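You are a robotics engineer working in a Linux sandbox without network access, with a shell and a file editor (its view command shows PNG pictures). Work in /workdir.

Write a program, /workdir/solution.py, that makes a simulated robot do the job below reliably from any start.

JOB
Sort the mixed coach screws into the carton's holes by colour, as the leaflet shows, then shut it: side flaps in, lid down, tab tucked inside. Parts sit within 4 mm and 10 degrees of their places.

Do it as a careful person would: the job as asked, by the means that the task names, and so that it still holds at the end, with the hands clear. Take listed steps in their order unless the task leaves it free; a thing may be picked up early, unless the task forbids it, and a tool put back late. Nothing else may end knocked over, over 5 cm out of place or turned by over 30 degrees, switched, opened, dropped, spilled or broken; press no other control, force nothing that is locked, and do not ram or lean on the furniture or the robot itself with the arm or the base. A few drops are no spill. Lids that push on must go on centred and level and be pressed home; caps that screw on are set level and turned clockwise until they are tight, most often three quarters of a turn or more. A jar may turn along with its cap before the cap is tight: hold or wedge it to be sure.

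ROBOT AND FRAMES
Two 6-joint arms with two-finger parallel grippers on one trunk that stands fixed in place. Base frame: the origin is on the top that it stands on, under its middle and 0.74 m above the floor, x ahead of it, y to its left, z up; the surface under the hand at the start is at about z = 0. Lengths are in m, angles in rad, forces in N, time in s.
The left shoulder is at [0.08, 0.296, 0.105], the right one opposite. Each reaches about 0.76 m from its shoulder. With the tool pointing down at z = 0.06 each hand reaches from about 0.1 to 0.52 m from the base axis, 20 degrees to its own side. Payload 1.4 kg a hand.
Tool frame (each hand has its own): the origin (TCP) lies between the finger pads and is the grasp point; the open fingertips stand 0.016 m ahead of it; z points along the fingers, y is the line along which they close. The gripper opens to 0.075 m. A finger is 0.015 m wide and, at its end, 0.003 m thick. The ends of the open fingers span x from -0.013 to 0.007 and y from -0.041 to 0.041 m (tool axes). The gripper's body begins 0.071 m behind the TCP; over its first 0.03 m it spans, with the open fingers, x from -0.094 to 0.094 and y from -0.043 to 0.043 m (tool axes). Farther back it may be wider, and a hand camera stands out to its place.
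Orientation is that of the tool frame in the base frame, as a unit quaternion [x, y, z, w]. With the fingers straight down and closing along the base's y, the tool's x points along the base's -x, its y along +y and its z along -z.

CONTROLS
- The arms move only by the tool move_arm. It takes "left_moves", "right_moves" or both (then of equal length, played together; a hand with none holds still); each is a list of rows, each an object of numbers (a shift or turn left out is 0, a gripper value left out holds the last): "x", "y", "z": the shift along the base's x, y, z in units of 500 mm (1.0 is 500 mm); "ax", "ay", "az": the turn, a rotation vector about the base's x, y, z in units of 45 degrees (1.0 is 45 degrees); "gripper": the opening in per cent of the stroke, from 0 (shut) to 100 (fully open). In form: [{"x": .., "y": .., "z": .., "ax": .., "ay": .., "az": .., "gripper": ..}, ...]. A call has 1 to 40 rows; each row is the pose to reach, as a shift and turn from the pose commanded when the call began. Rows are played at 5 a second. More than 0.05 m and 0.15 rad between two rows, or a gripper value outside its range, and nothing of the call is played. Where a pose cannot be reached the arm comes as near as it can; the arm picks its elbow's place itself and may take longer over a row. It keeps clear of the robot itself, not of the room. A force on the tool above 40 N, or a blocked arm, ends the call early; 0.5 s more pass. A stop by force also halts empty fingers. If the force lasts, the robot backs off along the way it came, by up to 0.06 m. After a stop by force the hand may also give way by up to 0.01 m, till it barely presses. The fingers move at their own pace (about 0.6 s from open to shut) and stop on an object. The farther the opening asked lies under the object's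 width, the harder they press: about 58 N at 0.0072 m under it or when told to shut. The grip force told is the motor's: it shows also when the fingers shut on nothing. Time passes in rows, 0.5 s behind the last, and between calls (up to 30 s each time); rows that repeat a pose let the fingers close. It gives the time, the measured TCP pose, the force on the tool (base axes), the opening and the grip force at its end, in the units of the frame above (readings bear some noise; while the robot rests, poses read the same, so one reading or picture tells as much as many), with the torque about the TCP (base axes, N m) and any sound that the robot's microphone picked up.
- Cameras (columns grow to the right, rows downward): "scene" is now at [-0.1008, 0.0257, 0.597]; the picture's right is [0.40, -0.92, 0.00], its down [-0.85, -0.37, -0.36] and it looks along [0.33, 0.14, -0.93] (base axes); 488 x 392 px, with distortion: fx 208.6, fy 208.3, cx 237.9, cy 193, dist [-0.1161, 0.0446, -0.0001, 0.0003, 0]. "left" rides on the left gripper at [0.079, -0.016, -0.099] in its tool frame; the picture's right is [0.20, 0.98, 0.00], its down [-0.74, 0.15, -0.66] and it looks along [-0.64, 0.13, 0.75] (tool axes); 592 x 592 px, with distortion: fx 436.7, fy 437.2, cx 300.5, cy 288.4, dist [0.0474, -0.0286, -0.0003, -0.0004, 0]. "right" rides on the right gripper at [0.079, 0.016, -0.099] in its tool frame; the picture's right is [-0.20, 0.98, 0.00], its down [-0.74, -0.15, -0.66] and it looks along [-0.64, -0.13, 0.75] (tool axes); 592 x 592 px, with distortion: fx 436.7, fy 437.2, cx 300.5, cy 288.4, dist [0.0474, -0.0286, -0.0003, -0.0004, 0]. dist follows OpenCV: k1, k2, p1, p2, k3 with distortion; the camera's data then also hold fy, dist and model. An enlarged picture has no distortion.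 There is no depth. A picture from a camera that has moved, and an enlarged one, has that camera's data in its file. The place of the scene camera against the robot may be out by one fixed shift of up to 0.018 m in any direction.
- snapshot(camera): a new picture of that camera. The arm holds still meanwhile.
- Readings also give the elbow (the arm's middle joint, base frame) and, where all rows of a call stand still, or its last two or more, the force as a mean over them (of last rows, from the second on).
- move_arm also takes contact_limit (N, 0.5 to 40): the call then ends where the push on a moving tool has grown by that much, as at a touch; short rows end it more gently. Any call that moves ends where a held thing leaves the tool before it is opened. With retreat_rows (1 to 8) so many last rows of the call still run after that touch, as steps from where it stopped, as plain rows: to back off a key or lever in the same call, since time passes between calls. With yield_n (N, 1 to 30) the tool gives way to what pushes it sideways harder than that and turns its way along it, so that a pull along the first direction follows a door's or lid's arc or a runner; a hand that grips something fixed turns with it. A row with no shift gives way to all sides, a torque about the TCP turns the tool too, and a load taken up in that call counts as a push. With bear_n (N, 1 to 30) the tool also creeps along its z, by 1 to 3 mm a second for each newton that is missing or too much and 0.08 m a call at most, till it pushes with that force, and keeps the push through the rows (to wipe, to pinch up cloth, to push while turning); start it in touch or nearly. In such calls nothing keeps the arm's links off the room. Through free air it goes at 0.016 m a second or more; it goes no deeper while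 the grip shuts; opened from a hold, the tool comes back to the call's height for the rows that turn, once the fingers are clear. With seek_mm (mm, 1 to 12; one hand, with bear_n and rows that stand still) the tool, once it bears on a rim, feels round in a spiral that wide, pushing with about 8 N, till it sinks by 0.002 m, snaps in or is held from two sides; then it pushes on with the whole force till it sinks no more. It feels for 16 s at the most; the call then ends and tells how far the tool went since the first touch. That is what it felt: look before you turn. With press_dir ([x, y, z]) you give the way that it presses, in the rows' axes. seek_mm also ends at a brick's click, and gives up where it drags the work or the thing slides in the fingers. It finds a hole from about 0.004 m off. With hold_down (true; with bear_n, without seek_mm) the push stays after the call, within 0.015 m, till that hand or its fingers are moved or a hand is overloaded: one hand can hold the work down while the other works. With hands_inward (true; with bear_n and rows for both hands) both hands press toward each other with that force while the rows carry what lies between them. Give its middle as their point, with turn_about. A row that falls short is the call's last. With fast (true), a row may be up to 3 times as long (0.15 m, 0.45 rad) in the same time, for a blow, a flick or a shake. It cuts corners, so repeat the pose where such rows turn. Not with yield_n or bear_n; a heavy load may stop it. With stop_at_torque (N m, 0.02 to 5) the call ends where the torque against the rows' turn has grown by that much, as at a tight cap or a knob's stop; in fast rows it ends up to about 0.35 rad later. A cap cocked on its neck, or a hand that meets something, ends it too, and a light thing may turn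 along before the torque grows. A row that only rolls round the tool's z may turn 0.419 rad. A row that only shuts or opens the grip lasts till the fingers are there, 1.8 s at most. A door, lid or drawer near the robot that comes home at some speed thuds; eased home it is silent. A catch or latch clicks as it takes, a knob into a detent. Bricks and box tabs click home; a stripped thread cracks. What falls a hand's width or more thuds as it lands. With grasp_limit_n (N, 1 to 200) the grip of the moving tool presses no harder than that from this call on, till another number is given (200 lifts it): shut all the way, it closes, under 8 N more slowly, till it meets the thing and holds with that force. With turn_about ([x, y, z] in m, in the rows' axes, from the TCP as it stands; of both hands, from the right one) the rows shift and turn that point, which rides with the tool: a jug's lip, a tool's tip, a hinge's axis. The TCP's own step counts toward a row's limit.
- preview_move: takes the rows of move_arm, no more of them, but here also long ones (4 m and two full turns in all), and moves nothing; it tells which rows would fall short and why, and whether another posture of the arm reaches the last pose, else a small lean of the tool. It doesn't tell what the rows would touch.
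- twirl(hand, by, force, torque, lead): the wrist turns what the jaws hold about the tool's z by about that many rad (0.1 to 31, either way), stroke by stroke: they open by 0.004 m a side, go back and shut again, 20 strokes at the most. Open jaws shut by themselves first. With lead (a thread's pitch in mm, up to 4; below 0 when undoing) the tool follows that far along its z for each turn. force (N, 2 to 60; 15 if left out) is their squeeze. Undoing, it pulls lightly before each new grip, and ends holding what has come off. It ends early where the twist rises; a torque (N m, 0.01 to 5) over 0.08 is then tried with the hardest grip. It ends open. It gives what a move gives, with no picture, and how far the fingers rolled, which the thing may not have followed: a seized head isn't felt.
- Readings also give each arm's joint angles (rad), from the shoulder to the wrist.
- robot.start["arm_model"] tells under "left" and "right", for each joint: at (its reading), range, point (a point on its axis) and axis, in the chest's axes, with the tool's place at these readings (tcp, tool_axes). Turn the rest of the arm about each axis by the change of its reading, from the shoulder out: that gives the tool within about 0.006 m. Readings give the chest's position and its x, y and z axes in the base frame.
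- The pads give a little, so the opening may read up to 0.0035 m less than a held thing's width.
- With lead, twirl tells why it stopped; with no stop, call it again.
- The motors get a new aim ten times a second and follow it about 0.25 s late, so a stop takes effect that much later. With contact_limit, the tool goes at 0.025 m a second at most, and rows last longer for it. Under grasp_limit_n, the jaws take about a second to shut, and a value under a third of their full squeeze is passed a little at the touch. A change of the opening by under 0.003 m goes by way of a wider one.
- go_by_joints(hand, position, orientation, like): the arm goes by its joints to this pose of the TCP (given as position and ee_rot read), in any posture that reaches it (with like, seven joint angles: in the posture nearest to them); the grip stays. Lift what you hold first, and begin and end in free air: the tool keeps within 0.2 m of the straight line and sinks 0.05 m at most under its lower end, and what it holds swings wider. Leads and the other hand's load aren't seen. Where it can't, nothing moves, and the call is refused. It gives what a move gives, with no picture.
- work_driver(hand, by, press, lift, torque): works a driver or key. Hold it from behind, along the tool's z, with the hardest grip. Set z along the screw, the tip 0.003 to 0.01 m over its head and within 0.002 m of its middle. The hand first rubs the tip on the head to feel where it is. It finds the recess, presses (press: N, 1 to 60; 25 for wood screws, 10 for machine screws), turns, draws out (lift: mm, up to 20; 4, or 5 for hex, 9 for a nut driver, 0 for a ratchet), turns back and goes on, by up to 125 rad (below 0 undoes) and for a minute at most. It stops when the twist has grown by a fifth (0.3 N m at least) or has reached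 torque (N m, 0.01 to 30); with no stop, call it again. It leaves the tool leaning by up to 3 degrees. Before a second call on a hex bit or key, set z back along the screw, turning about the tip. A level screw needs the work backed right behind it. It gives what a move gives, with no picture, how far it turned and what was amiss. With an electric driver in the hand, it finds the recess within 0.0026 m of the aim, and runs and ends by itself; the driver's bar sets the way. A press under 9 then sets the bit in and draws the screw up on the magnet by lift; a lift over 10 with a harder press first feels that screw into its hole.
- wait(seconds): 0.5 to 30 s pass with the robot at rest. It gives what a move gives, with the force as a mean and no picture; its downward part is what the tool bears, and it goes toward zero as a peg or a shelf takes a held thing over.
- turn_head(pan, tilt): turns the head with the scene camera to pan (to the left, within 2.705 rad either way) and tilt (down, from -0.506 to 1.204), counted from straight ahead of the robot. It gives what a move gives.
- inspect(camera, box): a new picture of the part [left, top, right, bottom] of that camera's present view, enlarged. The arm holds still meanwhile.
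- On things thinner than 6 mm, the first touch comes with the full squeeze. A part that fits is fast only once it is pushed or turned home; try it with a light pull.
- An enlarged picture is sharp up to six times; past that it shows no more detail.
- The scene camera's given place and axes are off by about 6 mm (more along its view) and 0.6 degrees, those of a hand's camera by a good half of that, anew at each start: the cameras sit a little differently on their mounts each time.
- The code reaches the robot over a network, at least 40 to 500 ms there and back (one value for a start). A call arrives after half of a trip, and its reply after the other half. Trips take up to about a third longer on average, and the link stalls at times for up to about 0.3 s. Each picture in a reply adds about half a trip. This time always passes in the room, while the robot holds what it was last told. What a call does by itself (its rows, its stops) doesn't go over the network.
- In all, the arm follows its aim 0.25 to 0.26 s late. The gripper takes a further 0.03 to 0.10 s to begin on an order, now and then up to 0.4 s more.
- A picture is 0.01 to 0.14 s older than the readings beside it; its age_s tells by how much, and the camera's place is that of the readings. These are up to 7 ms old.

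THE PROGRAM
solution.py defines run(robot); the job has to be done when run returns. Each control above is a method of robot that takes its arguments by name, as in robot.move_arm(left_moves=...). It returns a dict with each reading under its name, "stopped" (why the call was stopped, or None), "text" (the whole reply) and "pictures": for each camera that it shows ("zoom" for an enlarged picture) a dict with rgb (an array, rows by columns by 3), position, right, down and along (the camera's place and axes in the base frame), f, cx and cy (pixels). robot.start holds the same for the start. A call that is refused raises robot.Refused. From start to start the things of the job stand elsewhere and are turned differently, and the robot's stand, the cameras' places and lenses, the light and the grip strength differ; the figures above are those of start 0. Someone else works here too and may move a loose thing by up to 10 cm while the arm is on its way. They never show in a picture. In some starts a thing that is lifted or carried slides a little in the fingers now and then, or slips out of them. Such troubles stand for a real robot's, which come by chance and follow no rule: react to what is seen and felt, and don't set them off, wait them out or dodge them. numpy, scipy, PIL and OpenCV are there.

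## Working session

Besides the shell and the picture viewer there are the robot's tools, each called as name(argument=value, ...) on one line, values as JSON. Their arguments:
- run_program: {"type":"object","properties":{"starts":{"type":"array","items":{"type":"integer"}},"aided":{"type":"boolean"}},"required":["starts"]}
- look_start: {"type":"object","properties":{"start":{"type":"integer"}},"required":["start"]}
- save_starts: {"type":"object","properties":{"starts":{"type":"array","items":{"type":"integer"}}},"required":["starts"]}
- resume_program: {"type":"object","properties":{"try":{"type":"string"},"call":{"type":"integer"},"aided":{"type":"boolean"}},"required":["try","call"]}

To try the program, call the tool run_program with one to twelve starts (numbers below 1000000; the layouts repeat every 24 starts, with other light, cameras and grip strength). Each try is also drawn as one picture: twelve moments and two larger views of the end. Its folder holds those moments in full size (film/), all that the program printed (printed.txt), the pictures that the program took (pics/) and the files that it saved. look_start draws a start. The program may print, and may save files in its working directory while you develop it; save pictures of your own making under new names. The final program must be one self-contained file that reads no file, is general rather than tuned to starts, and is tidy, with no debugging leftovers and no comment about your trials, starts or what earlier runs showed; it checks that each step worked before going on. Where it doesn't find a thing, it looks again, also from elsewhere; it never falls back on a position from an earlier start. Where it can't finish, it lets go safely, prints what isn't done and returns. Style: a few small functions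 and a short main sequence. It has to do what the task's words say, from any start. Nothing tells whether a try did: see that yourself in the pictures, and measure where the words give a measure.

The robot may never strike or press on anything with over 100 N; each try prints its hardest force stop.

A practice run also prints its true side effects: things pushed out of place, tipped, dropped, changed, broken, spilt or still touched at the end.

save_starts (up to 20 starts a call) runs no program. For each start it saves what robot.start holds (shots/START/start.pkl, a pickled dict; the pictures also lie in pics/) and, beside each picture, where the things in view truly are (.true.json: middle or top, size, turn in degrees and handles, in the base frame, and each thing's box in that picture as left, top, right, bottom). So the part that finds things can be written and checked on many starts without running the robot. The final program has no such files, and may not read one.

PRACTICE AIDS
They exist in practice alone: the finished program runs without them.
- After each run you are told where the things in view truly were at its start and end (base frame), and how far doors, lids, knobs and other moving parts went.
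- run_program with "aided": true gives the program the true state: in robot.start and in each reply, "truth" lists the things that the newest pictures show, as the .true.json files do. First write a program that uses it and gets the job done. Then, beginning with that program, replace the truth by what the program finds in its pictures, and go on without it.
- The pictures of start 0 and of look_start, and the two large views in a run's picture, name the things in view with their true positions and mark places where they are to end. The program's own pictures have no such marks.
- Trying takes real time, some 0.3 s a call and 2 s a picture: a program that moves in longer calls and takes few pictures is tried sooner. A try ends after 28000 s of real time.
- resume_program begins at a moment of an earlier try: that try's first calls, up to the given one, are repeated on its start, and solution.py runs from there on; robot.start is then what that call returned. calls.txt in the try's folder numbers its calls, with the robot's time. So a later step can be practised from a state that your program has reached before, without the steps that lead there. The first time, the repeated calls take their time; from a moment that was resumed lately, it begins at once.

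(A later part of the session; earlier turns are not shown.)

```bash
cd /workdir && ls && ls src dev && wc -l src/*.py
```

```text
dev
pics
runs
shots
solution.py
src
start0
dev:
b1.py
b2.py
b3.py
build.sh
cal.pkl
cal2.pkl
cam.pkl
crop.py
dbg.py
e1.py
e2.py
e3.py
e4.py
ed.py
from.py
g1.py
kin.py
lib0.py
m0.png
m1.png
m1.py
m2.py
m3.py
m4.py
m5.py
m6.py
m7.py
mont.py
replay.py
t1.py
t2.py
t3.py
t4.py
t5.py
t6.py
t7.py
t8.py
t9.py
t_park.py
tab.py
v.png
v2.png
x1.py
x2.py
x3.py
xlib.py

src:
a_base.py
b_kin.py
c_belief.py
d_arm.py
e_things.py
f_view.py
g_scene.py
h_sort.py
i_shut.py
z_main.py
  185 src/a_base.py
   61 src/b_kin.py
   53 src/c_belief.py
  131 src/d_arm.py
  140 src/e_things.py
  175 src/f_view.py
   87 src/g_scene.py
  173 src/h_sort.py
  166 src/i_shut.py
   19 src/z_main.py
 1190 total
```

```bash
cd /workdir && cat src/a_base.py src/b_kin.py src/c_belief.py src/d_arm.py
```

```text
"""Sort coach screws into their carton by colour and shut the carton.

The scene camera finds the things and checks each step; the hand cameras guide the fingers.
Every picture of a known thing also refines the errors of the arms' readings and the cameras.
Lengths are in metres; the angles in the tables below and in attitude() are in degrees.
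"""
import functools
import itertools

import cv2
import numpy as np
from scipy import ndimage
from scipy.spatial.distance import cdist
from scipy.spatial.transform import Rotation

MM = 0.001
DEG = np.pi / 180

# The carton's frame: x along the front to the right, y towards the lid, z up from the table.
HOLES = [np.array([x, y, 28.5]) * MM for x in (-51, -17, 17, 51) for y in (20, -20)]
HOLE_COLOURS = ["yellow"] * 4 + ["black"] * 2 + ["zinc"] * 2
HOLE_RADIUS = 4.5 * MM
INSERT_Z = 28.5 * MM
LABELS = ((-68.4, -0.6, -8, 8, 1), (1.0, 33.0, -8, 8, 1), (35.0, 68.2, -8, 8, -1))  # see patch()
LID_STRIPE = (-73.4, 73.4, 10.5, 26.3, 1)
AJAR = 8  # from this angle of the lid on, the tab is above the rim
CARDS = {"left": (39, 34.5), "right": (39, 34.5), "lid": (75, 86), "tab": (72, 15.3)}  # mm: half width, length
OPEN = {"left": 132, "right": 138, "lid": 128, "tab": 36}
# Tucking, stage by stage: the y of the front and of the rear fingertip, and their height (mm).
TUCK = ((-59, 13, 115), (-59, 13, 76), (-52, 16, 75.5), (-46, 19, 75), (-39.5, 21, 75), (-39.5, 21, 68),
        (-39.5, 21, 56), (-43, 21, 56), (-47, 21, 50), (-47, 21, 62), (-50, 21, 110))

# The blocks, and the screws, whose frame lies in the middle of the head with z down the shank.
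BLOCK_HALF, BLOCK_Z = 55 * MM, 28 * MM
SOCKETS = [np.array([x, y, 28]) * MM for x in (-25, 25) for y in (-25, 25)]
HEAD_FLATS, HEAD_HALF, TIP = 13 * MM, 2.8 * MM, 43.2 * MM
HEAD_IN_BLOCK, HEAD_IN_CARTON = 49.2 * MM, 47.2 * MM

# The hand, in the tool frame.
STROKE = 75 * MM
FINGERTIP, FINGER_CORNER = np.array([0, 0, 16]) * MM, np.array([6, 0, 16]) * MM
GRIP_POINT = np.array([-2, 0, 6]) * MM
PICK_GAP, RELEASE_GAP = 28 * MM, 20 * MM
ROW_UNITS = np.array([0.5] * 3 + [np.pi / 4] * 3)
REST = {"left": np.array([-0.3, -0.8, 1.95, 0.5, 1.57, 0]), "right": np.array([0, -0.8, 1.95, 0.5, 1.57, 0])}


class Trouble(Exception):
    """A step did not work."""


# ---------------------------------------------------------------- geometry

def frame(position=(0, 0, 0), turn=(0, 0, 0)):
    """A 4 x 4 pose from a position and a rotation vector or matrix."""
    pose = np.eye(4)
    turn = np.asarray(turn, float)
    pose[:3, :3] = turn if turn.ndim == 2 else cv2.Rodrigues(turn)[0]
    pose[:3, 3] = position
    return pose


def inverse(pose):
    return frame(-pose[:3, :3].T @ pose[:3, 3], pose[:3, :3].T)


def apply(pose, points):
    return np.asarray(points) @ pose[:3, :3].T + pose[:3, 3]


def on_table(x, y, yaw):
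    return frame((x, y, 0), (0, 0, yaw))


def yaw_of(pose):
    return np.arctan2(pose[1, 0], pose[0, 0])


def raised(pose, height):
    return frame((0, 0, height)) @ pose


def difference(start, end):
    """Shift and rotation vector, in the outer frame's axes, that lead from one pose to another."""
    turn = Rotation.from_matrix(end[:3, :3] @ start[:3, :3].T).as_rotvec()
    return np.concatenate([end[:3, 3] - start[:3, 3], turn])


def moved(pose, step):
    return frame(pose[:3, 3] + step[:3], frame(turn=step[3:])[:3, :3] @ pose[:3, :3])


def attitude(heading, lean=0, roll=0):
    """The tool pointing down, its camera looking along `heading`, its fingers leant that way."""
    turn = Rotation.from_euler("ZYX", [heading, -lean, roll], degrees=True).as_matrix()
    return turn @ np.diag([-1.0, 1, -1])


def tool_at(point, turn, tool_point):
    """The tool pose with this rotation that brings a point of the tool to a place."""
    return frame(point - turn @ tool_point, turn)


def box(pose, low, high):
    """A box between two corners (mm) of a frame, as its inverse pose and half sizes."""
    low, high = np.array(low) * MM, np.array(high) * MM
    return inverse(pose @ frame((low + high) / 2)), (high - low) / 2


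def clearance(balls, boxes):
    """The least distance between balls (x, y, z, radius) and boxes."""
    poses, halves = map(np.array, zip(*boxes))
    local = balls[:, :3] @ poses[:, :3, :3].transpose(0, 2, 1) + poses[:, None, :3, 3]
    outside = np.abs(local) - halves[:, None]
    distance = np.linalg.norm(np.maximum(outside, 0), axis=2) + np.minimum(outside.max(2), 0)
    return (distance - balls[:, 3]).min()


def spacing(balls, others):
    """The least distance between two sets of balls."""
    return (cdist(balls[:, :3], others[:, :3]) - balls[:, 3:] - others[:, 3]).min()


def hidden(eye, points, boxes):
    """Which of the points a box hides from the eye."""
    result = np.zeros(len(points), bool)
    for pose, half in boxes:
        start = apply(pose, eye)
        ray = apply(pose, points) - start + 1e-9
        near, far = (-half - start) / ray, (half - start) / ray
        enter, leave = np.minimum(near, far).max(1), np.maximum(near, far).min(1)
        result |= (enter < leave) & (enter < 0.995) & (leave > 0)
    return result


# ---------------------------------------------------------------- shapes

def hinge(part, angles):
    """The frame of a flap, the lid or the tab in the carton's: x along the fold, y along the card."""
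    if part == "tab":
        return hinge("lid", angles) @ frame((0, CARDS["lid"][1] * MM, 0), ((angles["tab"] - 90) * DEG, 0, 0))
    place, yaw = {"left": ((-75, 0, 57), -90), "right": ((75, 0, 57), 90),
                  "lid": ((0, 45, 58), 180)}[part]
    return frame(np.array(place) * MM, (0, 0, yaw * DEG)) @ frame(turn=(angles[part] * DEG, 0, 0))


def screw_boxes(screw):
    return [box(screw, (-7.5, -6.5, -2.8), (7.5, 6.5, 2.8)), box(screw, (-4, -4, 0), (4, 4, 43))]


def upright(pose, place, height):
    """The pose of a screw that stands at a place of a thing, its flats facing the thing's x."""
    return pose @ frame((*place[:2], height), attitude(90))


@functools.lru_cache
def hand_balls(gap, side):
    """Balls that fill the fingers, the gripper's body and the camera, in the tool frame."""
    balls = []
    for back in (2.5, 7, 13, 20, 28, 37, 47, 58, 70):
        thick = np.interp(back, (0, 28, 80), (2.5, 7, 28))
        edge = np.interp(back, (0, 22, 55, 61, 71), (-5.5, -24, -54, -64, -95))
        radius = max(0.6 * thick, 2.5)
        for x in np.linspace(edge + radius, 6 - radius, int((6 - edge) / (1.7 * radius)) + 1):
            balls += [(x, way * (gap / MM + thick) / 2, 16 - back, radius) for way in (-1, 1)]
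    wide = max(gap / MM / 2 + 14, 34)
    balls += [(x, y, -80, 17) for x in np.linspace(-81, -7, 4) for y in np.linspace(-wide, wide, 4)]
    balls += [(-44, 0, z, 32) for z in (-110, -145, -180)]
    out = 1 if side == "right" else -1
    balls += [(x, out * (x + 44) / 7.3, -116, 9) for x in (0, 20, 40, 60)] + [(88, out * 18, -111, 20)]
    return np.array(balls) * MM


SURROUNDINGS = [box(np.eye(4), *corners) for corners in (
    ((-900, -900, -50), (900, 900, 0)),  # the table
    ((-50, -50, 0), (50, 50, 25)), ((-25, -25, 0), (25, 25, 600)),  # the scene camera's pole
    ((25, 265, 0), (95, 335, 70)), ((25, -335, 0), (95, -265, 70)),  # the arms' feet
    ((550, -900, 0), (900, 900, 900)), ((-900, -900, 0), (900, -520, 900)))]  # the ends of the work space
UNKNOWN_PLACE = (0.05, 0.05, 0.3)
SCREW_BALLS = np.array([(0, 0, 0, 7.5)] + [(0, 0, z, 4) for z in (10, 17, 24, 31, 39)]) * MM


def placed(pose, balls):
    return np.c_[apply(pose, balls[:, :3]), balls[:, 3]]



# ---------------------------------------------------------------- arms

class Chain:
    """The kinematics of one arm: from joint readings, given their errors, to true poses and back."""

    JOINTS = [0, 1, 3, 4, 5, 6]
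    # Errors: offsets and play of the joints, sag of shoulder and wrist, shift and tilt of the foot.
    EXPECTED = np.r_[np.zeros(12), 0.012, 0.015, np.zeros(5)]
    SPREAD = np.r_[[0.022] * 6, [0.0013] * 6, 0.008, 0.005, 0.006, 0.004, 0.003, 0.008, 0.012]
    EXACT = np.zeros(19)

    def __init__(self, start, side):
        model, chest = start["arm_model"][side], np.array(start["chest position"])
        self.zero = np.array(model["at"])[self.JOINTS]
        self.low, self.high = np.array(model["range"])[self.JOINTS].T
        self.points = np.array(model["point"])[self.JOINTS] + chest
        axes = np.array(model["axis"])[self.JOINTS]
        self.axes = axes / np.linalg.norm(axes, axis=1, keepdims=True)
        turn = Rotation.from_matrix(np.array(model["tool_axes"]).T).as_matrix()
        self.tool = frame(np.array(model["tcp"]) + chest, turn)

    def links(self, joints, errors=EXACT):
        """The tool's pose, and each joint's point and axis."""
        sag = (0, errors[12] * np.sin(joints[1]), 0, errors[13] * np.sin(sum(joints[1:4])), 0, 0)
        angles = joints - self.zero + errors[:6] + errors[6:12] + sag
        turn, shift, points, axes = cv2.Rodrigues(np.append(errors[17:19], 0))[0], errors[14:17], [], []
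        for point, axis, angle in zip(self.points, self.axes, angles):
            points.append(turn @ point + shift)
            axes.append(turn @ axis)
            turn = turn @ cv2.Rodrigues(axis * angle)[0]
            shift = points[-1] - turn @ point
        return frame(shift, turn) @ self.tool, np.array(points), np.array(axes)

    def pose(self, joints, errors=EXACT):
        return self.links(joints, errors)[0]

    def solve(self, goal, joints=None, errors=EXACT):
        """Joint readings for a tool pose, regardless of the joints' ranges; None if there are none."""
        if joints is None:
            wrist = apply(goal, (-0.044, 0, -0.17)) - self.points[0]
            joints = np.array([np.arctan2(wrist[1], wrist[0]) * self.axes[0, 2], 0.1, 1.8, 1, 1.57, 0])
        weight = np.array([1, 1, 1, 0.2, 0.2, 0.2])
        for _ in range(20):
            pose, points, axes = self.links(joints, errors)
            error = difference(pose, goal) * weight
            if np.abs(error).max() < 3e-5:
                return joints
            jacobian = np.hstack([np.cross(axes, pose[:3, 3] - points), axes]) * weight
            step = np.linalg.solve(jacobian @ jacobian.T + 1e-5 * np.eye(6), jacobian @ error)
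            joints = joints + step * min(1, 0.6 / np.abs(step).max())
        return None

    def margin(self, joints):
        """How far (rad) the joints are from their ends, and the arm from a singular posture."""
        if joints is None:
            return -1
        _, points, axes = self.links(joints)
        wrist_out = (points[4] - points[0])[:2] @ (axes[1, 1], -axes[1, 0])
        return min((joints - self.low).min(), (self.high - joints).min(), joints[2] / 2 - 0.25, 4 * wrist_out - 0.12)


class Belief:
    """A Kalman filter over named entries: errors of the arms and cameras, places of the things."""

    def __init__(self):
        self.slots, self.mean, self.cov = {}, np.zeros(0), np.zeros((0, 0))

    def __getitem__(self, name):
        return self.mean[self.slots[name]]

    def copy(self):
        twin = Belief()
        twin.adopt(self)
        return twin

    def adopt(self, other):
        self.slots, self.mean, self.cov = dict(other.slots), other.mean.copy(), other.cov.copy()

    def reset(self, name, value, spread):
        """Begin an entry anew."""
        if name not in self.slots:
            self.slots[name] = len(self.mean) + np.arange(len(spread))
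            self.mean, self.cov = (np.pad(part, (0, len(spread))) for part in (self.mean, self.cov))
        self.drift(name, spread, keep=0)
        self.mean[self.slots[name]] = value

    def drift(self, name, spread, keep=1, part=slice(None)):
        """Let an entry, or a part of it, keep only a share of its value and change by chance."""
        slot = self.slots[name][part]
        self.mean[slot] *= keep
        self.cov[slot] *= keep
        self.cov[:, slot] *= keep
        self.cov[slot, slot] += np.square(spread)

    def given(self, misfit, names, start=None, outlier=np.inf):
        """The belief after a measurement, and how many standard deviations off that was.

        misfit(belief) gives the measurement's errors in standard deviations; it depends on `names`.
        """
        trial, prior = (start or self).copy(), np.linalg.inv(self.cov)
        for _ in range(3):
            errors = misfit(trial)
            slope = np.zeros((len(trial.mean), len(errors)))
            for index in np.concatenate([self.slots[name] for name in names]):
                trial.mean[index] += 1e-5
                slope[index] = (misfit(trial) - errors) / 1e-5
                trial.mean[index] -= 1e-5
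            weighted = slope / (1 + (errors / outlier) ** 2)
            trial.cov = np.linalg.inv(prior + weighted @ slope.T)
            trial.mean += trial.cov @ (prior @ (self.mean - trial.mean) - weighted @ errors)
        shift = trial.mean - self.mean
        return trial, np.sqrt(shift @ prior @ shift + (misfit(trial) ** 2).sum())


class Arm:
    """One arm. Its poses are the true ones as far as the belief knows; its joint angles are as read."""

    def __init__(self, scene, side):
        start = scene.robot.start
        self.scene, self.side, self.chain = scene, side, Chain(start, side)
        scene.belief.reset(side, Chain.EXPECTED, Chain.SPREAD)
        scene.belief.reset(side + " camera", 0, [3.5 * MM] * 3 + [0.3 * DEG] * 3)
        self.held = None  # the pose of a held screw in the tool frame
        self.joints = self.chain.zero
        self.read(start)
        self.mount = inverse(self.chain.pose(self.joints)) @ camera_pose(start["pictures"][side])

    def read(self, reply):
        angles = np.array(reply[self.side + "_joint angles"])[Chain.JOINTS]
        turn = Rotation.from_quat(reply[self.side + "_ee_rot"]).as_matrix()
        finer = self.chain.solve(frame(reply[self.side + "_position"], turn), angles)
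        keep = np.exp(-np.abs(angles - self.joints).max() / 0.3)  # the play changes as the arm moves
        self.scene.belief.drift(self.side, Chain.SPREAD[6:12] * np.sqrt(1 - keep ** 2), keep, slice(6, 12))
        self.joints = angles if finer is None else finer
        self.gap, self.force = reply[self.side + "_finger_gap"], np.array(reply[self.side + "_ft_force"])

    @property
    def errors(self):
        return self.scene.belief[self.side]

    @property
    def pose(self):
        return self.chain.pose(self.joints, self.errors)

    def solve(self, goal, near=None):
        return self.chain.solve(goal, near, self.errors)

    def balls(self, joints, gap=None, held=None):
        """Balls that fill the upper arm (five), the forearm and wrist (seven), the hand and a held screw."""
        tool, points, axes = self.chain.links(joints, self.errors)
        line = np.vstack([points[1] + np.outer(np.arange(5) / 4, points[2] - points[1]),
                          points[2] + np.outer(np.arange(1, 6) / 5, points[3] - points[2]),
                          points[4], points[4] - 0.03 * axes[4] * axes[0, 2]])
        hand = hand_balls(round(self.gap if gap is None else gap, 3), self.side)
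        screw = [] if held is None else [placed(tool @ held, SCREW_BALLS)]
        return np.vstack([np.column_stack([line, [0.04] * 12]), placed(tool, hand)] + screw)

    def room(self, joints, obstacles, gap=None, held=None):
        """How far the arm in a posture is from boxes and balls, and its hand from its upper arm."""
        boxes, others = obstacles
        balls = self.balls(joints, gap, held)
        return min(clearance(balls[1:], boxes), spacing(balls, others), spacing(balls[12:], balls[:5]))

    def glide(self, start, end, pace=1.0):
        """Joint angles, row by row, from one posture to another."""
        poses = [self.chain.pose(joints) for joints in np.linspace(start, end, 5)]
        steps = np.array([difference(*pair) for pair in zip(poses, poses[1:])]).reshape(-1, 2, 3)
        rows = 4 * (np.linalg.norm(steps, axis=2) / (0.036, 0.12)).max() / pace
        return list(np.linspace(start, end, int(rows) + 2)[1:])

    def route(self, end):
        """A way to a posture that keeps clear of everything: straight, or by a small detour."""
        start = self.joints
        room = functools.partial(self.room, obstacles=self.scene.obstacles(self), held=self.held)
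        ends = [(self.chain.pose(joints)[:3, 3], 0.7 * room(joints) - MM) for joints in (start, end)]

        def free(joints):
            place = self.chain.pose(joints)[:3, 3]
            needed = min(tight + 0.15 * np.linalg.norm(place - near) for near, tight in ends)
            return room(joints) >= min(15 * MM, needed)

        lift, chance = np.array([0, -0.6, -0.2, -0.2, 0, 0]), np.random.default_rng(0)
        for detour in np.linspace(0, 1, 150):
            stops = [start + (end - start) * share + detour * (lift + 0.5 * chance.normal(size=6))
                     for share in (0.15, 0.85)]
            legs = list(zip([start] + stops, stops + [end]))
            if min(map(self.chain.margin, stops)) >= min(0.05, self.chain.margin(start), self.chain.margin(end)) and all(
                    free(joints) for leg in legs for joints in self.glide(*leg, pace=0.4)):
                return [joints for leg in legs for joints in self.glide(*leg)]
        raise Trouble(f"the {self.side} arm finds no free way")

    def line(self, *goals, step=15 * MM):
        """Joint angles, row by row, that take the tool straight through these poses."""
        pose, path = self.pose, [self.joints]
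        for goal in goals:
            change = difference(pose, goal)
            rows = int(max(np.linalg.norm(change[:3]) / step, np.linalg.norm(change[3:]) / 0.1)) + 1
            for share in np.arange(1, rows + 1) / rows:
                path.append(self.solve(moved(pose, change * share), path[-1]))
                if self.chain.margin(path[-1]) < 0.005:
                    raise Trouble(f"the {self.side} arm does not reach")
            pose = goal
        return path[1:]

    def rows(self, path, gap):
        """The rows of move_arm for a path. As it begins at the reading, they make up for any lag."""
        grip = {} if gap is None else {"gripper": float(min(100 * gap / STROKE, 100))}
        steps = [difference(self.chain.pose(path[0]), self.chain.pose(joints)) for joints in path[1:]]
        return [dict(zip(("x", "y", "z", "ax", "ay", "az"), map(float, step / ROW_UNITS)), **grip)
                for step in steps]

    def play(self, path, gap=None, **options):
        return self.scene.play({self: path}, gap, **options)

    def go(self, *goals, step=15 * MM, gap=None, **options):
        return self.play(self.line(*goals, step=step), gap, **options)

    def press(self, *goals, step, gap=None):
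        """Go on against a touch. The next move then begins at the aim and not at the reading."""
        path = self.line(*goals, step=step)
        self.play(path, gap)
        self.joints = path[-1]

    def travel(self, goal):
        end = self.solve(goal)
        if self.chain.margin(end) < 0.02:
            raise Trouble(f"the {self.side} arm does not reach")
        self.play(self.route(end))

    def settle(self, goal):
        """Bring the tool exactly to a pose nearby."""
        for _ in range(4):
            if np.abs(difference(self.pose, goal) * (1, 1, 1, 0.05, 0.05, 0.05)).max() < 0.6 * MM:
                return
            self.go(goal)

    def grip(self, gap, **options):
        self.play([self.joints] * 2, gap, **options)

    def rest(self):
        """Stand upright, out of the other arm's and the scene camera's way."""
        if np.abs(self.joints - REST[self.side]).max() > 0.1:
            self.play(self.route(REST[self.side]))
```

```bash
cd /workdir && cat src/e_things.py src/f_view.py src/g_scene.py
```

```text
# ---------------------------------------------------------------- things

def trace(corners, step=3):
    """Short pieces of edge along a line through corners (mm). Seen from outside, the side on
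    their right is the lighter one."""
    corners, pieces = np.array(corners, float), []
    for start, end in zip(corners, corners[1:]):
        count = max(1, round(np.linalg.norm(end - start) / step))
        shares = ((np.arange(count) + 0.5) / count)[:, None, None] + [[0], [0.001]]
        pieces.append(start + shares * (end - start))
    return np.concatenate(pieces) * MM


def patch(left, right, near, far, way, z):
    """The edge of a rectangle (mm) that is darker (way 1) or lighter (way -1) than what lies around it."""
    return trace([(left, near, z), (right, near, z), (right, far, z), (left, far, z), (left, near, z)][::way])


def ring(centre, radius, count=12):
    """The edge of a dark disc."""
    angles = np.arange(count)[:, None] * 2 * np.pi / count + [0, 0.01]
    return centre + radius * np.dstack([np.cos(angles), np.sin(angles), 0 * angles])


def blueness(rgb):
    """Tells the table from card and wood, and their lit faces from the dark ones."""
    return (rgb[..., 2] - rgb[..., 0]) / (rgb.mean(2) / 2 + rgb.mean() / 2 + 5)


def whiteness(rgb):
    """Tells the carton's white outside from its print, its inside and the table."""
    return 2 * np.log(rgb.min(-1) + 10) - np.log(rgb.max(-1) + 10)


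class Thing:
    """Something on the table, with edges for the cameras to find and boxes for the arms to avoid."""

    contrast = staticmethod(blueness)

    def __init__(self, belief, name):
        self.belief, self.name, self.screws = belief, name, {}
        self.names = (name,)  # the entries of the belief that the place of its edges depends on

    @property
    def pose(self):
        return on_table(*self.belief[self.name])

    def carrier(self, belief):
        """The frame, in the thing's own, that its edges are given in."""
        return np.eye(4)


class Block(Thing):
    """A block with four sockets; `screws` gives the colour of the screw in each full one."""

    radius, level, tile, turns = 90 * MM, BLOCK_Z, 0.16, np.arange(-135, -45, 6) * DEG

    def screw(self, socket):
        return upright(self.pose, SOCKETS[socket], HEAD_IN_BLOCK)

    def edges(self, eye):
        sides = []
        for quarter in range(4):
            side = frame(turn=(0, 0, quarter * np.pi / 2))
            face = (eye @ side[:3, 0] - BLOCK_HALF) / eye[2]  # how much of this side shows
            for height in (28,) if face < 0.01 else (28, 0) if face > 0.15 else ():
                sides.append(apply(side, trace([(55, -53, height), (55, 53, height)])))
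        return np.concatenate(sides)

    def boxes(self, pose):
        return [box(pose, (-54.9, -54.9, 0.1), (54.9, 54.9, 27.9))] + [
            part for socket in self.screws for part in screw_boxes(upright(pose, SOCKETS[socket], HEAD_IN_BLOCK))]


class Carton(Thing):
    """The carton; `screws` gives the colour in each full hole, `flaps` how far each flap is open."""

    radius, tile, turns = 90 * MM, 0.32, np.arange(-160, -20, 5) * DEG

    def __init__(self, belief, name):
        super().__init__(belief, name)
        self.names, self.flaps = (name, "lid"), {part: OPEN[part] for part in ("left", "right")}
        self.expect_lid(OPEN["lid"])

    def expect_lid(self, angle):
        self.belief.reset("lid", angle * DEG, [4 * DEG])

    @property
    def angles(self):
        return {**OPEN, **self.flaps, "lid": self.belief["lid"][0] / DEG}

    @property
    def covered(self):
        """Whether the lid hides the inside, so that the carton is known by the lid's print."""
        return self.angles["lid"] < 60

    @property
    def level(self):
        return 70 * MM if self.covered else INSERT_Z

    def contrast(self, rgb):
        return whiteness(rgb) if self.covered else np.log(rgb[..., 2] + 10)

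    def screw(self, hole):
        return upright(self.pose, HOLES[hole], HEAD_IN_CARTON)

    def carrier(self, belief):
        return hinge("lid", {"lid": belief["lid"][0] / DEG}) if self.covered else np.eye(4)

    def edges(self, eye):
        if self.covered:
            rim = trace([(75.3, 84, 1.3), (75.3, 0, 1.3), (-75.3, 0, 1.3), (-75.3, 84, 1.3)])
            front = trace([(-62, 85.7, 1.3), (62, 85.7, 1.3)] if self.angles["lid"] < AJAR else
                          [(-62, 95.6, -12), (62, 95.6, -12)])  # the lid's fold, or the tab's free edge
            return np.concatenate([rim, patch(*LID_STRIPE, 1.3), front])
        holes = [ring(place, HOLE_RADIUS) for hole, place in enumerate(HOLES) if hole not in self.screws]
        return np.concatenate(holes + [patch(*label, INSERT_Z / MM) for label in LABELS])

    def boxes(self, pose, without=None):
        walls = [box(pose, (-75, y, 0), (75, y + 1, 56)) for y in (-45, 44)]
        walls += [box(pose, (x, -45, 0), (x + 1, 45, 56)) for x in (-75, 74)]
        cards = [box(pose @ hinge(part, self.angles), (-half, 0, -0.5), (half, length, 0.5))
                 for part, (half, length) in CARDS.items() if part != without]
        return [box(pose, (-75, -45, 0), (75, 45, 28))] + walls + cards + [
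            part for hole in self.screws for part in screw_boxes(upright(pose, HOLES[hole], HEAD_IN_CARTON))]


class Leaflet(Thing):
    """The leaflet on its stand; its frame lies in the middle of its lower edge."""

    radius, level, tile, turns = 350 * MM, 0, 0.16, np.arange(-120, -58, 3) * DEG
    SHEET = frame(turn=(63 * DEG, 0, 0))

    def edges(self, eye):
        return apply(self.SHEET, trace([(-210, 100, 0), (-210, 0, 0), (210, 0, 0), (210, 100, 0)], 6))

    def boxes(self, pose):
        return [box(pose @ self.SHEET, (-209, 1, -40), (209, 297, -1))]


# ---------------------------------------------------------------- seeing

def camera_pose(picture):
    turn = np.array([picture[axis] for axis in ("right", "down", "along")]).T
    return frame(picture["position"], Rotation.from_matrix(turn).as_matrix())


def sample(image, pixels):
    return ndimage.map_coordinates(image, (pixels[..., 1], pixels[..., 0]), order=1, mode="nearest")


def normals(pieces):
    """Unit vectors to the lighter side of pieces of edge in a picture."""
    along = pieces[:, 1] - pieces[:, 0]
    return along[:, ::-1] * (-1, 1) / np.linalg.norm(along, axis=1, keepdims=True)


class View:
    """A picture and the camera that took it: the scene camera, or that of an arm."""

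    def __init__(self, scene, picture, arm=None):
        self.scene, self.arm = scene, arm
        self.names = (arm.side + " camera", arm.side) if arm else ("scene camera",)
        self.rgb, self.stated = picture["rgb"].astype(np.float32), camera_pose(picture)
        if arm:  # count the camera's stated place from the tool
            self.joints, self.stated = arm.joints, inverse(arm.chain.pose(arm.joints)) @ self.stated
        self.focal = np.array([picture["f"], picture.get("fy", picture["f"])])
        self.centre, self.dist = np.array([picture["cx"], picture["cy"]]), picture.get("dist", (0, 0))
        self.free = self.free_of(np.vstack([a.balls(a.joints, held=a.held) for a in scene.arms.values()]))

    def pose(self, belief=None):
        belief = belief or self.scene.belief
        pose = self.stated @ frame(*belief[self.names[0]].reshape(2, 3))
        return self.arm.chain.pose(self.joints, belief[self.arm.side]) @ pose if self.arm else pose

    def pixels(self, points, belief=None):
        local = apply(inverse(self.pose(belief)), points)
        flat = local[..., :2] / np.maximum(local[..., 2:], MM)
        square = np.minimum((flat ** 2).sum(-1, keepdims=True), 3)
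        return flat * (1 + self.dist[0] * square + self.dist[1] * square ** 2) * self.focal + self.centre

    def scale(self, points, belief=None):
        """Pixels a metre at these points."""
        return self.focal[0] / np.maximum(apply(inverse(self.pose(belief)), points)[..., 2], MM)

    def free_of(self, balls):
        """A mask of the pixels that these balls do not cover."""
        free = np.pad(np.ones(np.array(self.rgb.shape[:2]) - 8, np.uint8), 4)
        for pixel, scale, radius in zip(self.pixels(balls[:, :3]), self.scale(balls[:, :3]), balls[:, 3]):
            if self.focal[0] / scale > radius + 15 * MM:
                cv2.circle(free, tuple(map(int, pixel)), int(scale * (radius + 2 * MM)), 0, -1)
        return free

    def search(self, thing, centre, reach, turns):
        """The best match of a thing's edges within reach of a place, as its score and x, y, yaw."""
        cell, eye, middle = thing.radius / 60, self.pose()[:3, 3], np.array([*centre, thing.level])
        steps = np.arange(-int(reach / cell) - 60, int(reach / cell) + 61) * cell
        pixels = self.pixels(middle + np.dstack(np.meshgrid(steps, -steps, [0])))
        blur = max(0.5, self.scale(middle) * cell / 2)
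        plan = sample(cv2.GaussianBlur(thing.contrast(self.rgb), None, min(blur, 6)), pixels)
        free = sample(self.free, pixels).astype(np.float32)
        slope = np.dstack(np.gradient(cv2.GaussianBlur(plan, None, 1.0))[::-1])
        slope *= free[..., None] / np.sqrt((slope ** 2).sum(2, keepdims=True) + 0.03 ** 2)
        best = (-np.inf, None)
        for turn in turns:
            pose = on_table(*centre, turn)
            edges = apply(pose @ thing.carrier(self.scene.belief), thing.edges(apply(inverse(pose), eye)))
            edges = edges[~hidden(eye, edges[:, 0], thing.boxes(pose))]
            edges = eye + (edges - eye) * (eye[2] - thing.level) / (eye[2] - edges[..., 2:])
            pieces = (edges - middle)[..., :2] * (1, -1) / cell + 60
            pieces, model = pieces[np.abs(pieces[:, 0] - 60).max(1) < 60], np.zeros((121, 121, 2), np.float32)
            np.add.at(model, tuple(pieces[:, 0].round().astype(int).T[::-1]), normals(pieces))
            seen = cv2.matchTemplate(free, np.linalg.norm(model, axis=2), cv2.TM_CCORR)
            scores = cv2.matchTemplate(slope, model, cv2.TM_CCORR) / np.sqrt(np.maximum(seen, 0) + 10)
            _, score, _, (column, row) = cv2.minMaxLoc(scores)
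            if score > best[0]:
                best = score, np.array([centre[0] + steps[column + 60], centre[1] - steps[row + 60], turn])
        return best

    def match(self, image, edges, belief, reach):
        """Where edges (base frame) show in the picture: the pixels, normals, and which were found."""
        pieces, span = self.pixels(edges, belief), max(1.5, reach * np.median(self.scale(edges[:, 0], belief)))
        across, steps = normals(pieces), np.arange(-int(4 * span) - 4, int(4 * span) + 5) / 4
        profile = sample(image, pieces[:, :1] + steps[:, None] * across[:, None])
        rise, steps = profile[:, 8:] - profile[:, :-8], steps[4:-4]
        peak = (rise * (1 - 0.3 * (steps / span) ** 2)).argmax(1)
        found = (rise.max(1) > 0.08) & (peak > 0) & (peak < len(steps) - 1)
        return pieces[:, 0] + steps[peak, None] * across, across, found

    def fit(self, thing, prior, reaches=(4 * MM, 2.5 * MM, 1.5 * MM, 1 * MM)):
        """Refine a belief by the thing's edges. Gives it, and the count and share of edges that fit."""
        image, belief, good = cv2.GaussianBlur(thing.contrast(self.rgb), None, 0.8), prior, []
        others = self.scene.boxes(without=thing)
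        for reach in reaches:
            pose, eye = on_table(*belief[thing.name]), self.pose(belief)[:3, 3]
            local = thing.edges(apply(inverse(pose), eye))
            carrier = pose @ thing.carrier(belief)
            points = apply(carrier, local[:, 0])
            local = local[(sample(self.free, self.pixels(points, belief)) > 0)
                          & ~hidden(eye, points, thing.boxes(pose) + others)]
            if len(local) < 12:
                return prior, 0, 0
            targets, across, found = self.match(image, apply(carrier, local), belief, reach)
            if found.sum() < 12:
                return prior, 0, 0
            scale = np.median(self.scale(points, belief))
            noise = (0.3 + 0.1 * MM * scale) * np.sqrt(found.sum() / 12)

            def misfit(trial):
                pixels = self.pixels(apply(on_table(*trial[thing.name]) @ thing.carrier(trial), local[found, 0]), trial)
                return ((pixels - targets[found]) * across[found]).sum(1) / noise

            tolerance = max(0.7, reach * scale / 2.5) / noise
            belief, _ = prior.given(misfit, self.names + thing.names, belief, tolerance)
            good = np.abs(misfit(belief)) < 1.5 * tolerance
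        return belief, good.sum(), good.sum() / len(local)

    def locate(self, thing, reach=30 * MM, turn=10 * DEG):
        """Find a thing near its believed place and learn from that. Tells whether it was found."""
        place = self.scene.belief[thing.name]
        _, seen = self.search(thing, place[:2], reach, place[2] + np.arange(-turn, turn + 0.01, 2.5 * DEG))
        marks = np.array([(x, y, thing.level) for x in (-0.04, 0.04) for y in (-0.03, 0.03)])
        pixels = self.pixels(apply(on_table(*seen), marks))
        noise = 4 * MM * self.scale(apply(on_table(*seen), marks))[:, None]

        def misfit(trial):
            return ((self.pixels(apply(on_table(*trial[thing.name]), marks), trial) - pixels) / noise).ravel()

        stayed, shifted = self.scene.belief.copy(), self.scene.belief.copy()
        stayed.drift(thing.name, (0.2 * MM, 0.2 * MM, 0.1 * DEG))
        shifted.reset(thing.name, seen, UNKNOWN_PLACE)
        fitted, count, share = None, 0, 0
        for belief in (stayed, shifted):
            rough, surprise = belief.given(misfit, (*self.names, thing.name))
            if surprise < 4 and share < 0.85:
                result = self.fit(thing, rough)
                self.scene.note("locate", self.names[-1], thing.name, *result[1:], surprise, "MOVED" * (belief is shifted))
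                if result[1] > 1.15 * count:
                    fitted, count, share = result
        if count >= 20 and share >= 0.55:
            self.scene.belief.adopt(fitted)
        return count >= 20 and share >= 0.55

    def colour(self, screw):
        """The colour of the top of a screw's head."""
        pixels = self.pixels(apply(screw, ring((0, 0, -HEAD_HALF), 3 * MM)[:, 0]))
        return np.array([np.median(sample(self.rgb[..., channel], pixels)) for channel in range(3)])

    def fingertips(self):
        """Learn how a hand's camera sits from where it sees the open fingertips."""
        belief, arm = self.scene.belief, self.arm
        tips = apply(arm.pose, [(6 * MM, way * (arm.gap / 2 + 1.4 * MM), 15 * MM) for way in (-1, 1)])
        seen = []
        for left, top in self.pixels(tips).astype(int) - 45:
            window = cv2.resize(self.rgb[top:top + 90, left:left + 90].max(2), None, fx=4, fy=4)
            labels, count = ndimage.label(window < (np.percentile(window, 2) + np.median(window)) / 2)
            rows, columns = np.nonzero(labels == 1 + np.bincount(labels[-1], minlength=count + 1)[1:].argmax())
            seen.append((left + (columns[rows < rows.min() + 8].mean() + 0.5) / 4 - 0.5, top + rows.min() / 4 - 0.5))
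        fitted, surprise = belief.given(lambda trial: (self.pixels(tips, trial) - seen).ravel() / 0.8, self.names[:1])
        self.scene.note("tips", self.names[1], surprise, fitted[self.names[0]][:3] / MM)
        if surprise < 4.5:
            belief.adopt(fitted)
        return surprise < 4.5


def screw_colour(rgb, wood):
    """The name of the colour seen at the place of a screw's head; None if that is the bare block."""
    red, green, blue = rgb + 5
    if blue / red < 0.65 and green / red > 0.66:
        return "yellow"
    if green / red < 0.75 or blue / red > 1.3:
        return None
    return "zinc" if red > 0.8 * wood[0] else "black"


class Scene:
    """The robot and the things around it."""

    def __init__(self, robot):
        self.robot, self.belief, self.things = robot, Belief(), []
        self.belief.reset("scene camera", 0, [10 * MM] * 3 + [0.7 * DEG] * 3)
        self.arms = {side: Arm(self, side) for side in ("left", "right")}
        self.carton, self.leaflet = Carton(self.belief, "carton"), Leaflet(self.belief, "leaflet")
        self.blocks = [Block(self.belief, name) for name in ("first block", "second block")]
        self.overview = None

    def note(self, *words):
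        pass

    def boxes(self, without=None):
        return [part for thing in self.things if thing is not without for part in thing.boxes(thing.pose)]

    def nearest_arm(self, thing):
        return self.arms["left" if thing.pose[1, 3] > self.carton.pose[1, 3] else "right"]

    def obstacles(self, arm, without=None, resting=False):
        """The boxes and the balls that an arm has to keep clear of."""
        other, = (other for other in self.arms.values() if other is not arm)
        return SURROUNDINGS + self.boxes(without), other.balls(REST[other.side] if resting else other.joints)

    def play(self, paths, gap=None, **options):
        """Move the arms along paths of joint angles. Tells whether a touch ended the move."""
        count = max(map(len, paths.values()))
        paths = {arm: [arm.joints] + path + path[-1:] * (count - len(path)) for arm, path in paths.items()}
        for first in range(0, count, 40):
            moves = {arm.side + "_moves": arm.rows(path[first:first + 41], gap) for arm, path in paths.items()}
            reply = self.robot.move_arm(**moves, **options)
            for arm in self.arms.values():
                arm.read(reply)
            if reply["stopped"] and "contact_limit" in options:
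                return True
            if reply["stopped"] or "out of reach" in reply["text"]:
                raise Trouble(f"a move ended early: {reply['stopped'] or 'out of reach'}")
        return False

    def look(self, arm=None):
        name = arm.side if arm else "scene"
        return View(self, self.robot.snapshot(camera=name)["pictures"][name], arm)

    def zoom(self, centre, radius):
        """An enlarged picture of a place from the scene camera."""
        size = np.array(self.overview.rgb.shape[1::-1])
        half = size * np.clip(radius * self.overview.scale(centre) / size[1], 1 / 12, 0.5)
        middle = np.clip(self.overview.pixels(centre), half, size - half)
        reply = self.robot.inspect(camera="scene", box=[int(value) for value in (*(middle - half), *(middle + half))])
        return View(self, reply["pictures"]["zoom"])

    def find(self, thing):
        """Look for a thing all over the table with the scene camera, and add it to the known ones."""
        places = itertools.product(np.arange(0.06, 0.38, thing.tile) + thing.tile / 2,
                                   np.arange(-0.38, 0.58, thing.tile) + thing.tile / 2)
        matches = [self.overview.search(thing, place, 0.55 * thing.tile, thing.turns) for place in places]
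        ranked = [place for _, place in sorted(matches, key=lambda match: -match[0])
                  if all(np.linalg.norm(place[:2] - other.pose[:2, 3]) > 0.09 for other in self.things)]
        for place in ranked[:3]:
            self.belief.reset(thing.name, place, UNKNOWN_PLACE)
            if self.zoom(np.array([*place[:2], thing.level]), thing.radius + 15 * MM).locate(thing):
                self.things.append(thing)
                return thing
        raise Trouble(f"the {thing.name} is not to be seen")

    def rest(self, but=None):
        for arm in sorted(self.arms.values(), key=lambda arm: -arm.pose[2, 3]):
            if arm is not but:
                arm.rest()

    def survey(self, pan=0.3):
        """Find the things and the colours of the screws in the blocks, with the arms out of the way."""
        self.robot.turn_head(pan=pan, tilt=1.05)
        self.overview, self.things = self.look(), []
        self.find(self.carton)
        for block in self.blocks:
            self.find(block)
            view = self.zoom(apply(block.pose, (0, 0, BLOCK_Z)), 75 * MM)
            wood = np.median([view.colour(block.pose @ frame((x, y, BLOCK_Z + HEAD_HALF)))
                              for x, y in ((0, 0), (0.04, 0), (-0.04, 0), (0, 0.04), (0, -0.04))], axis=0)
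            colours = [view.colour(block.screw(socket)) for socket in range(4)]
            self.note("colours", wood, colours)
            block.screws = {socket: name for socket, rgb in enumerate(colours) if (name := screw_colour(rgb, wood))}
        self.find(self.leaflet)
```

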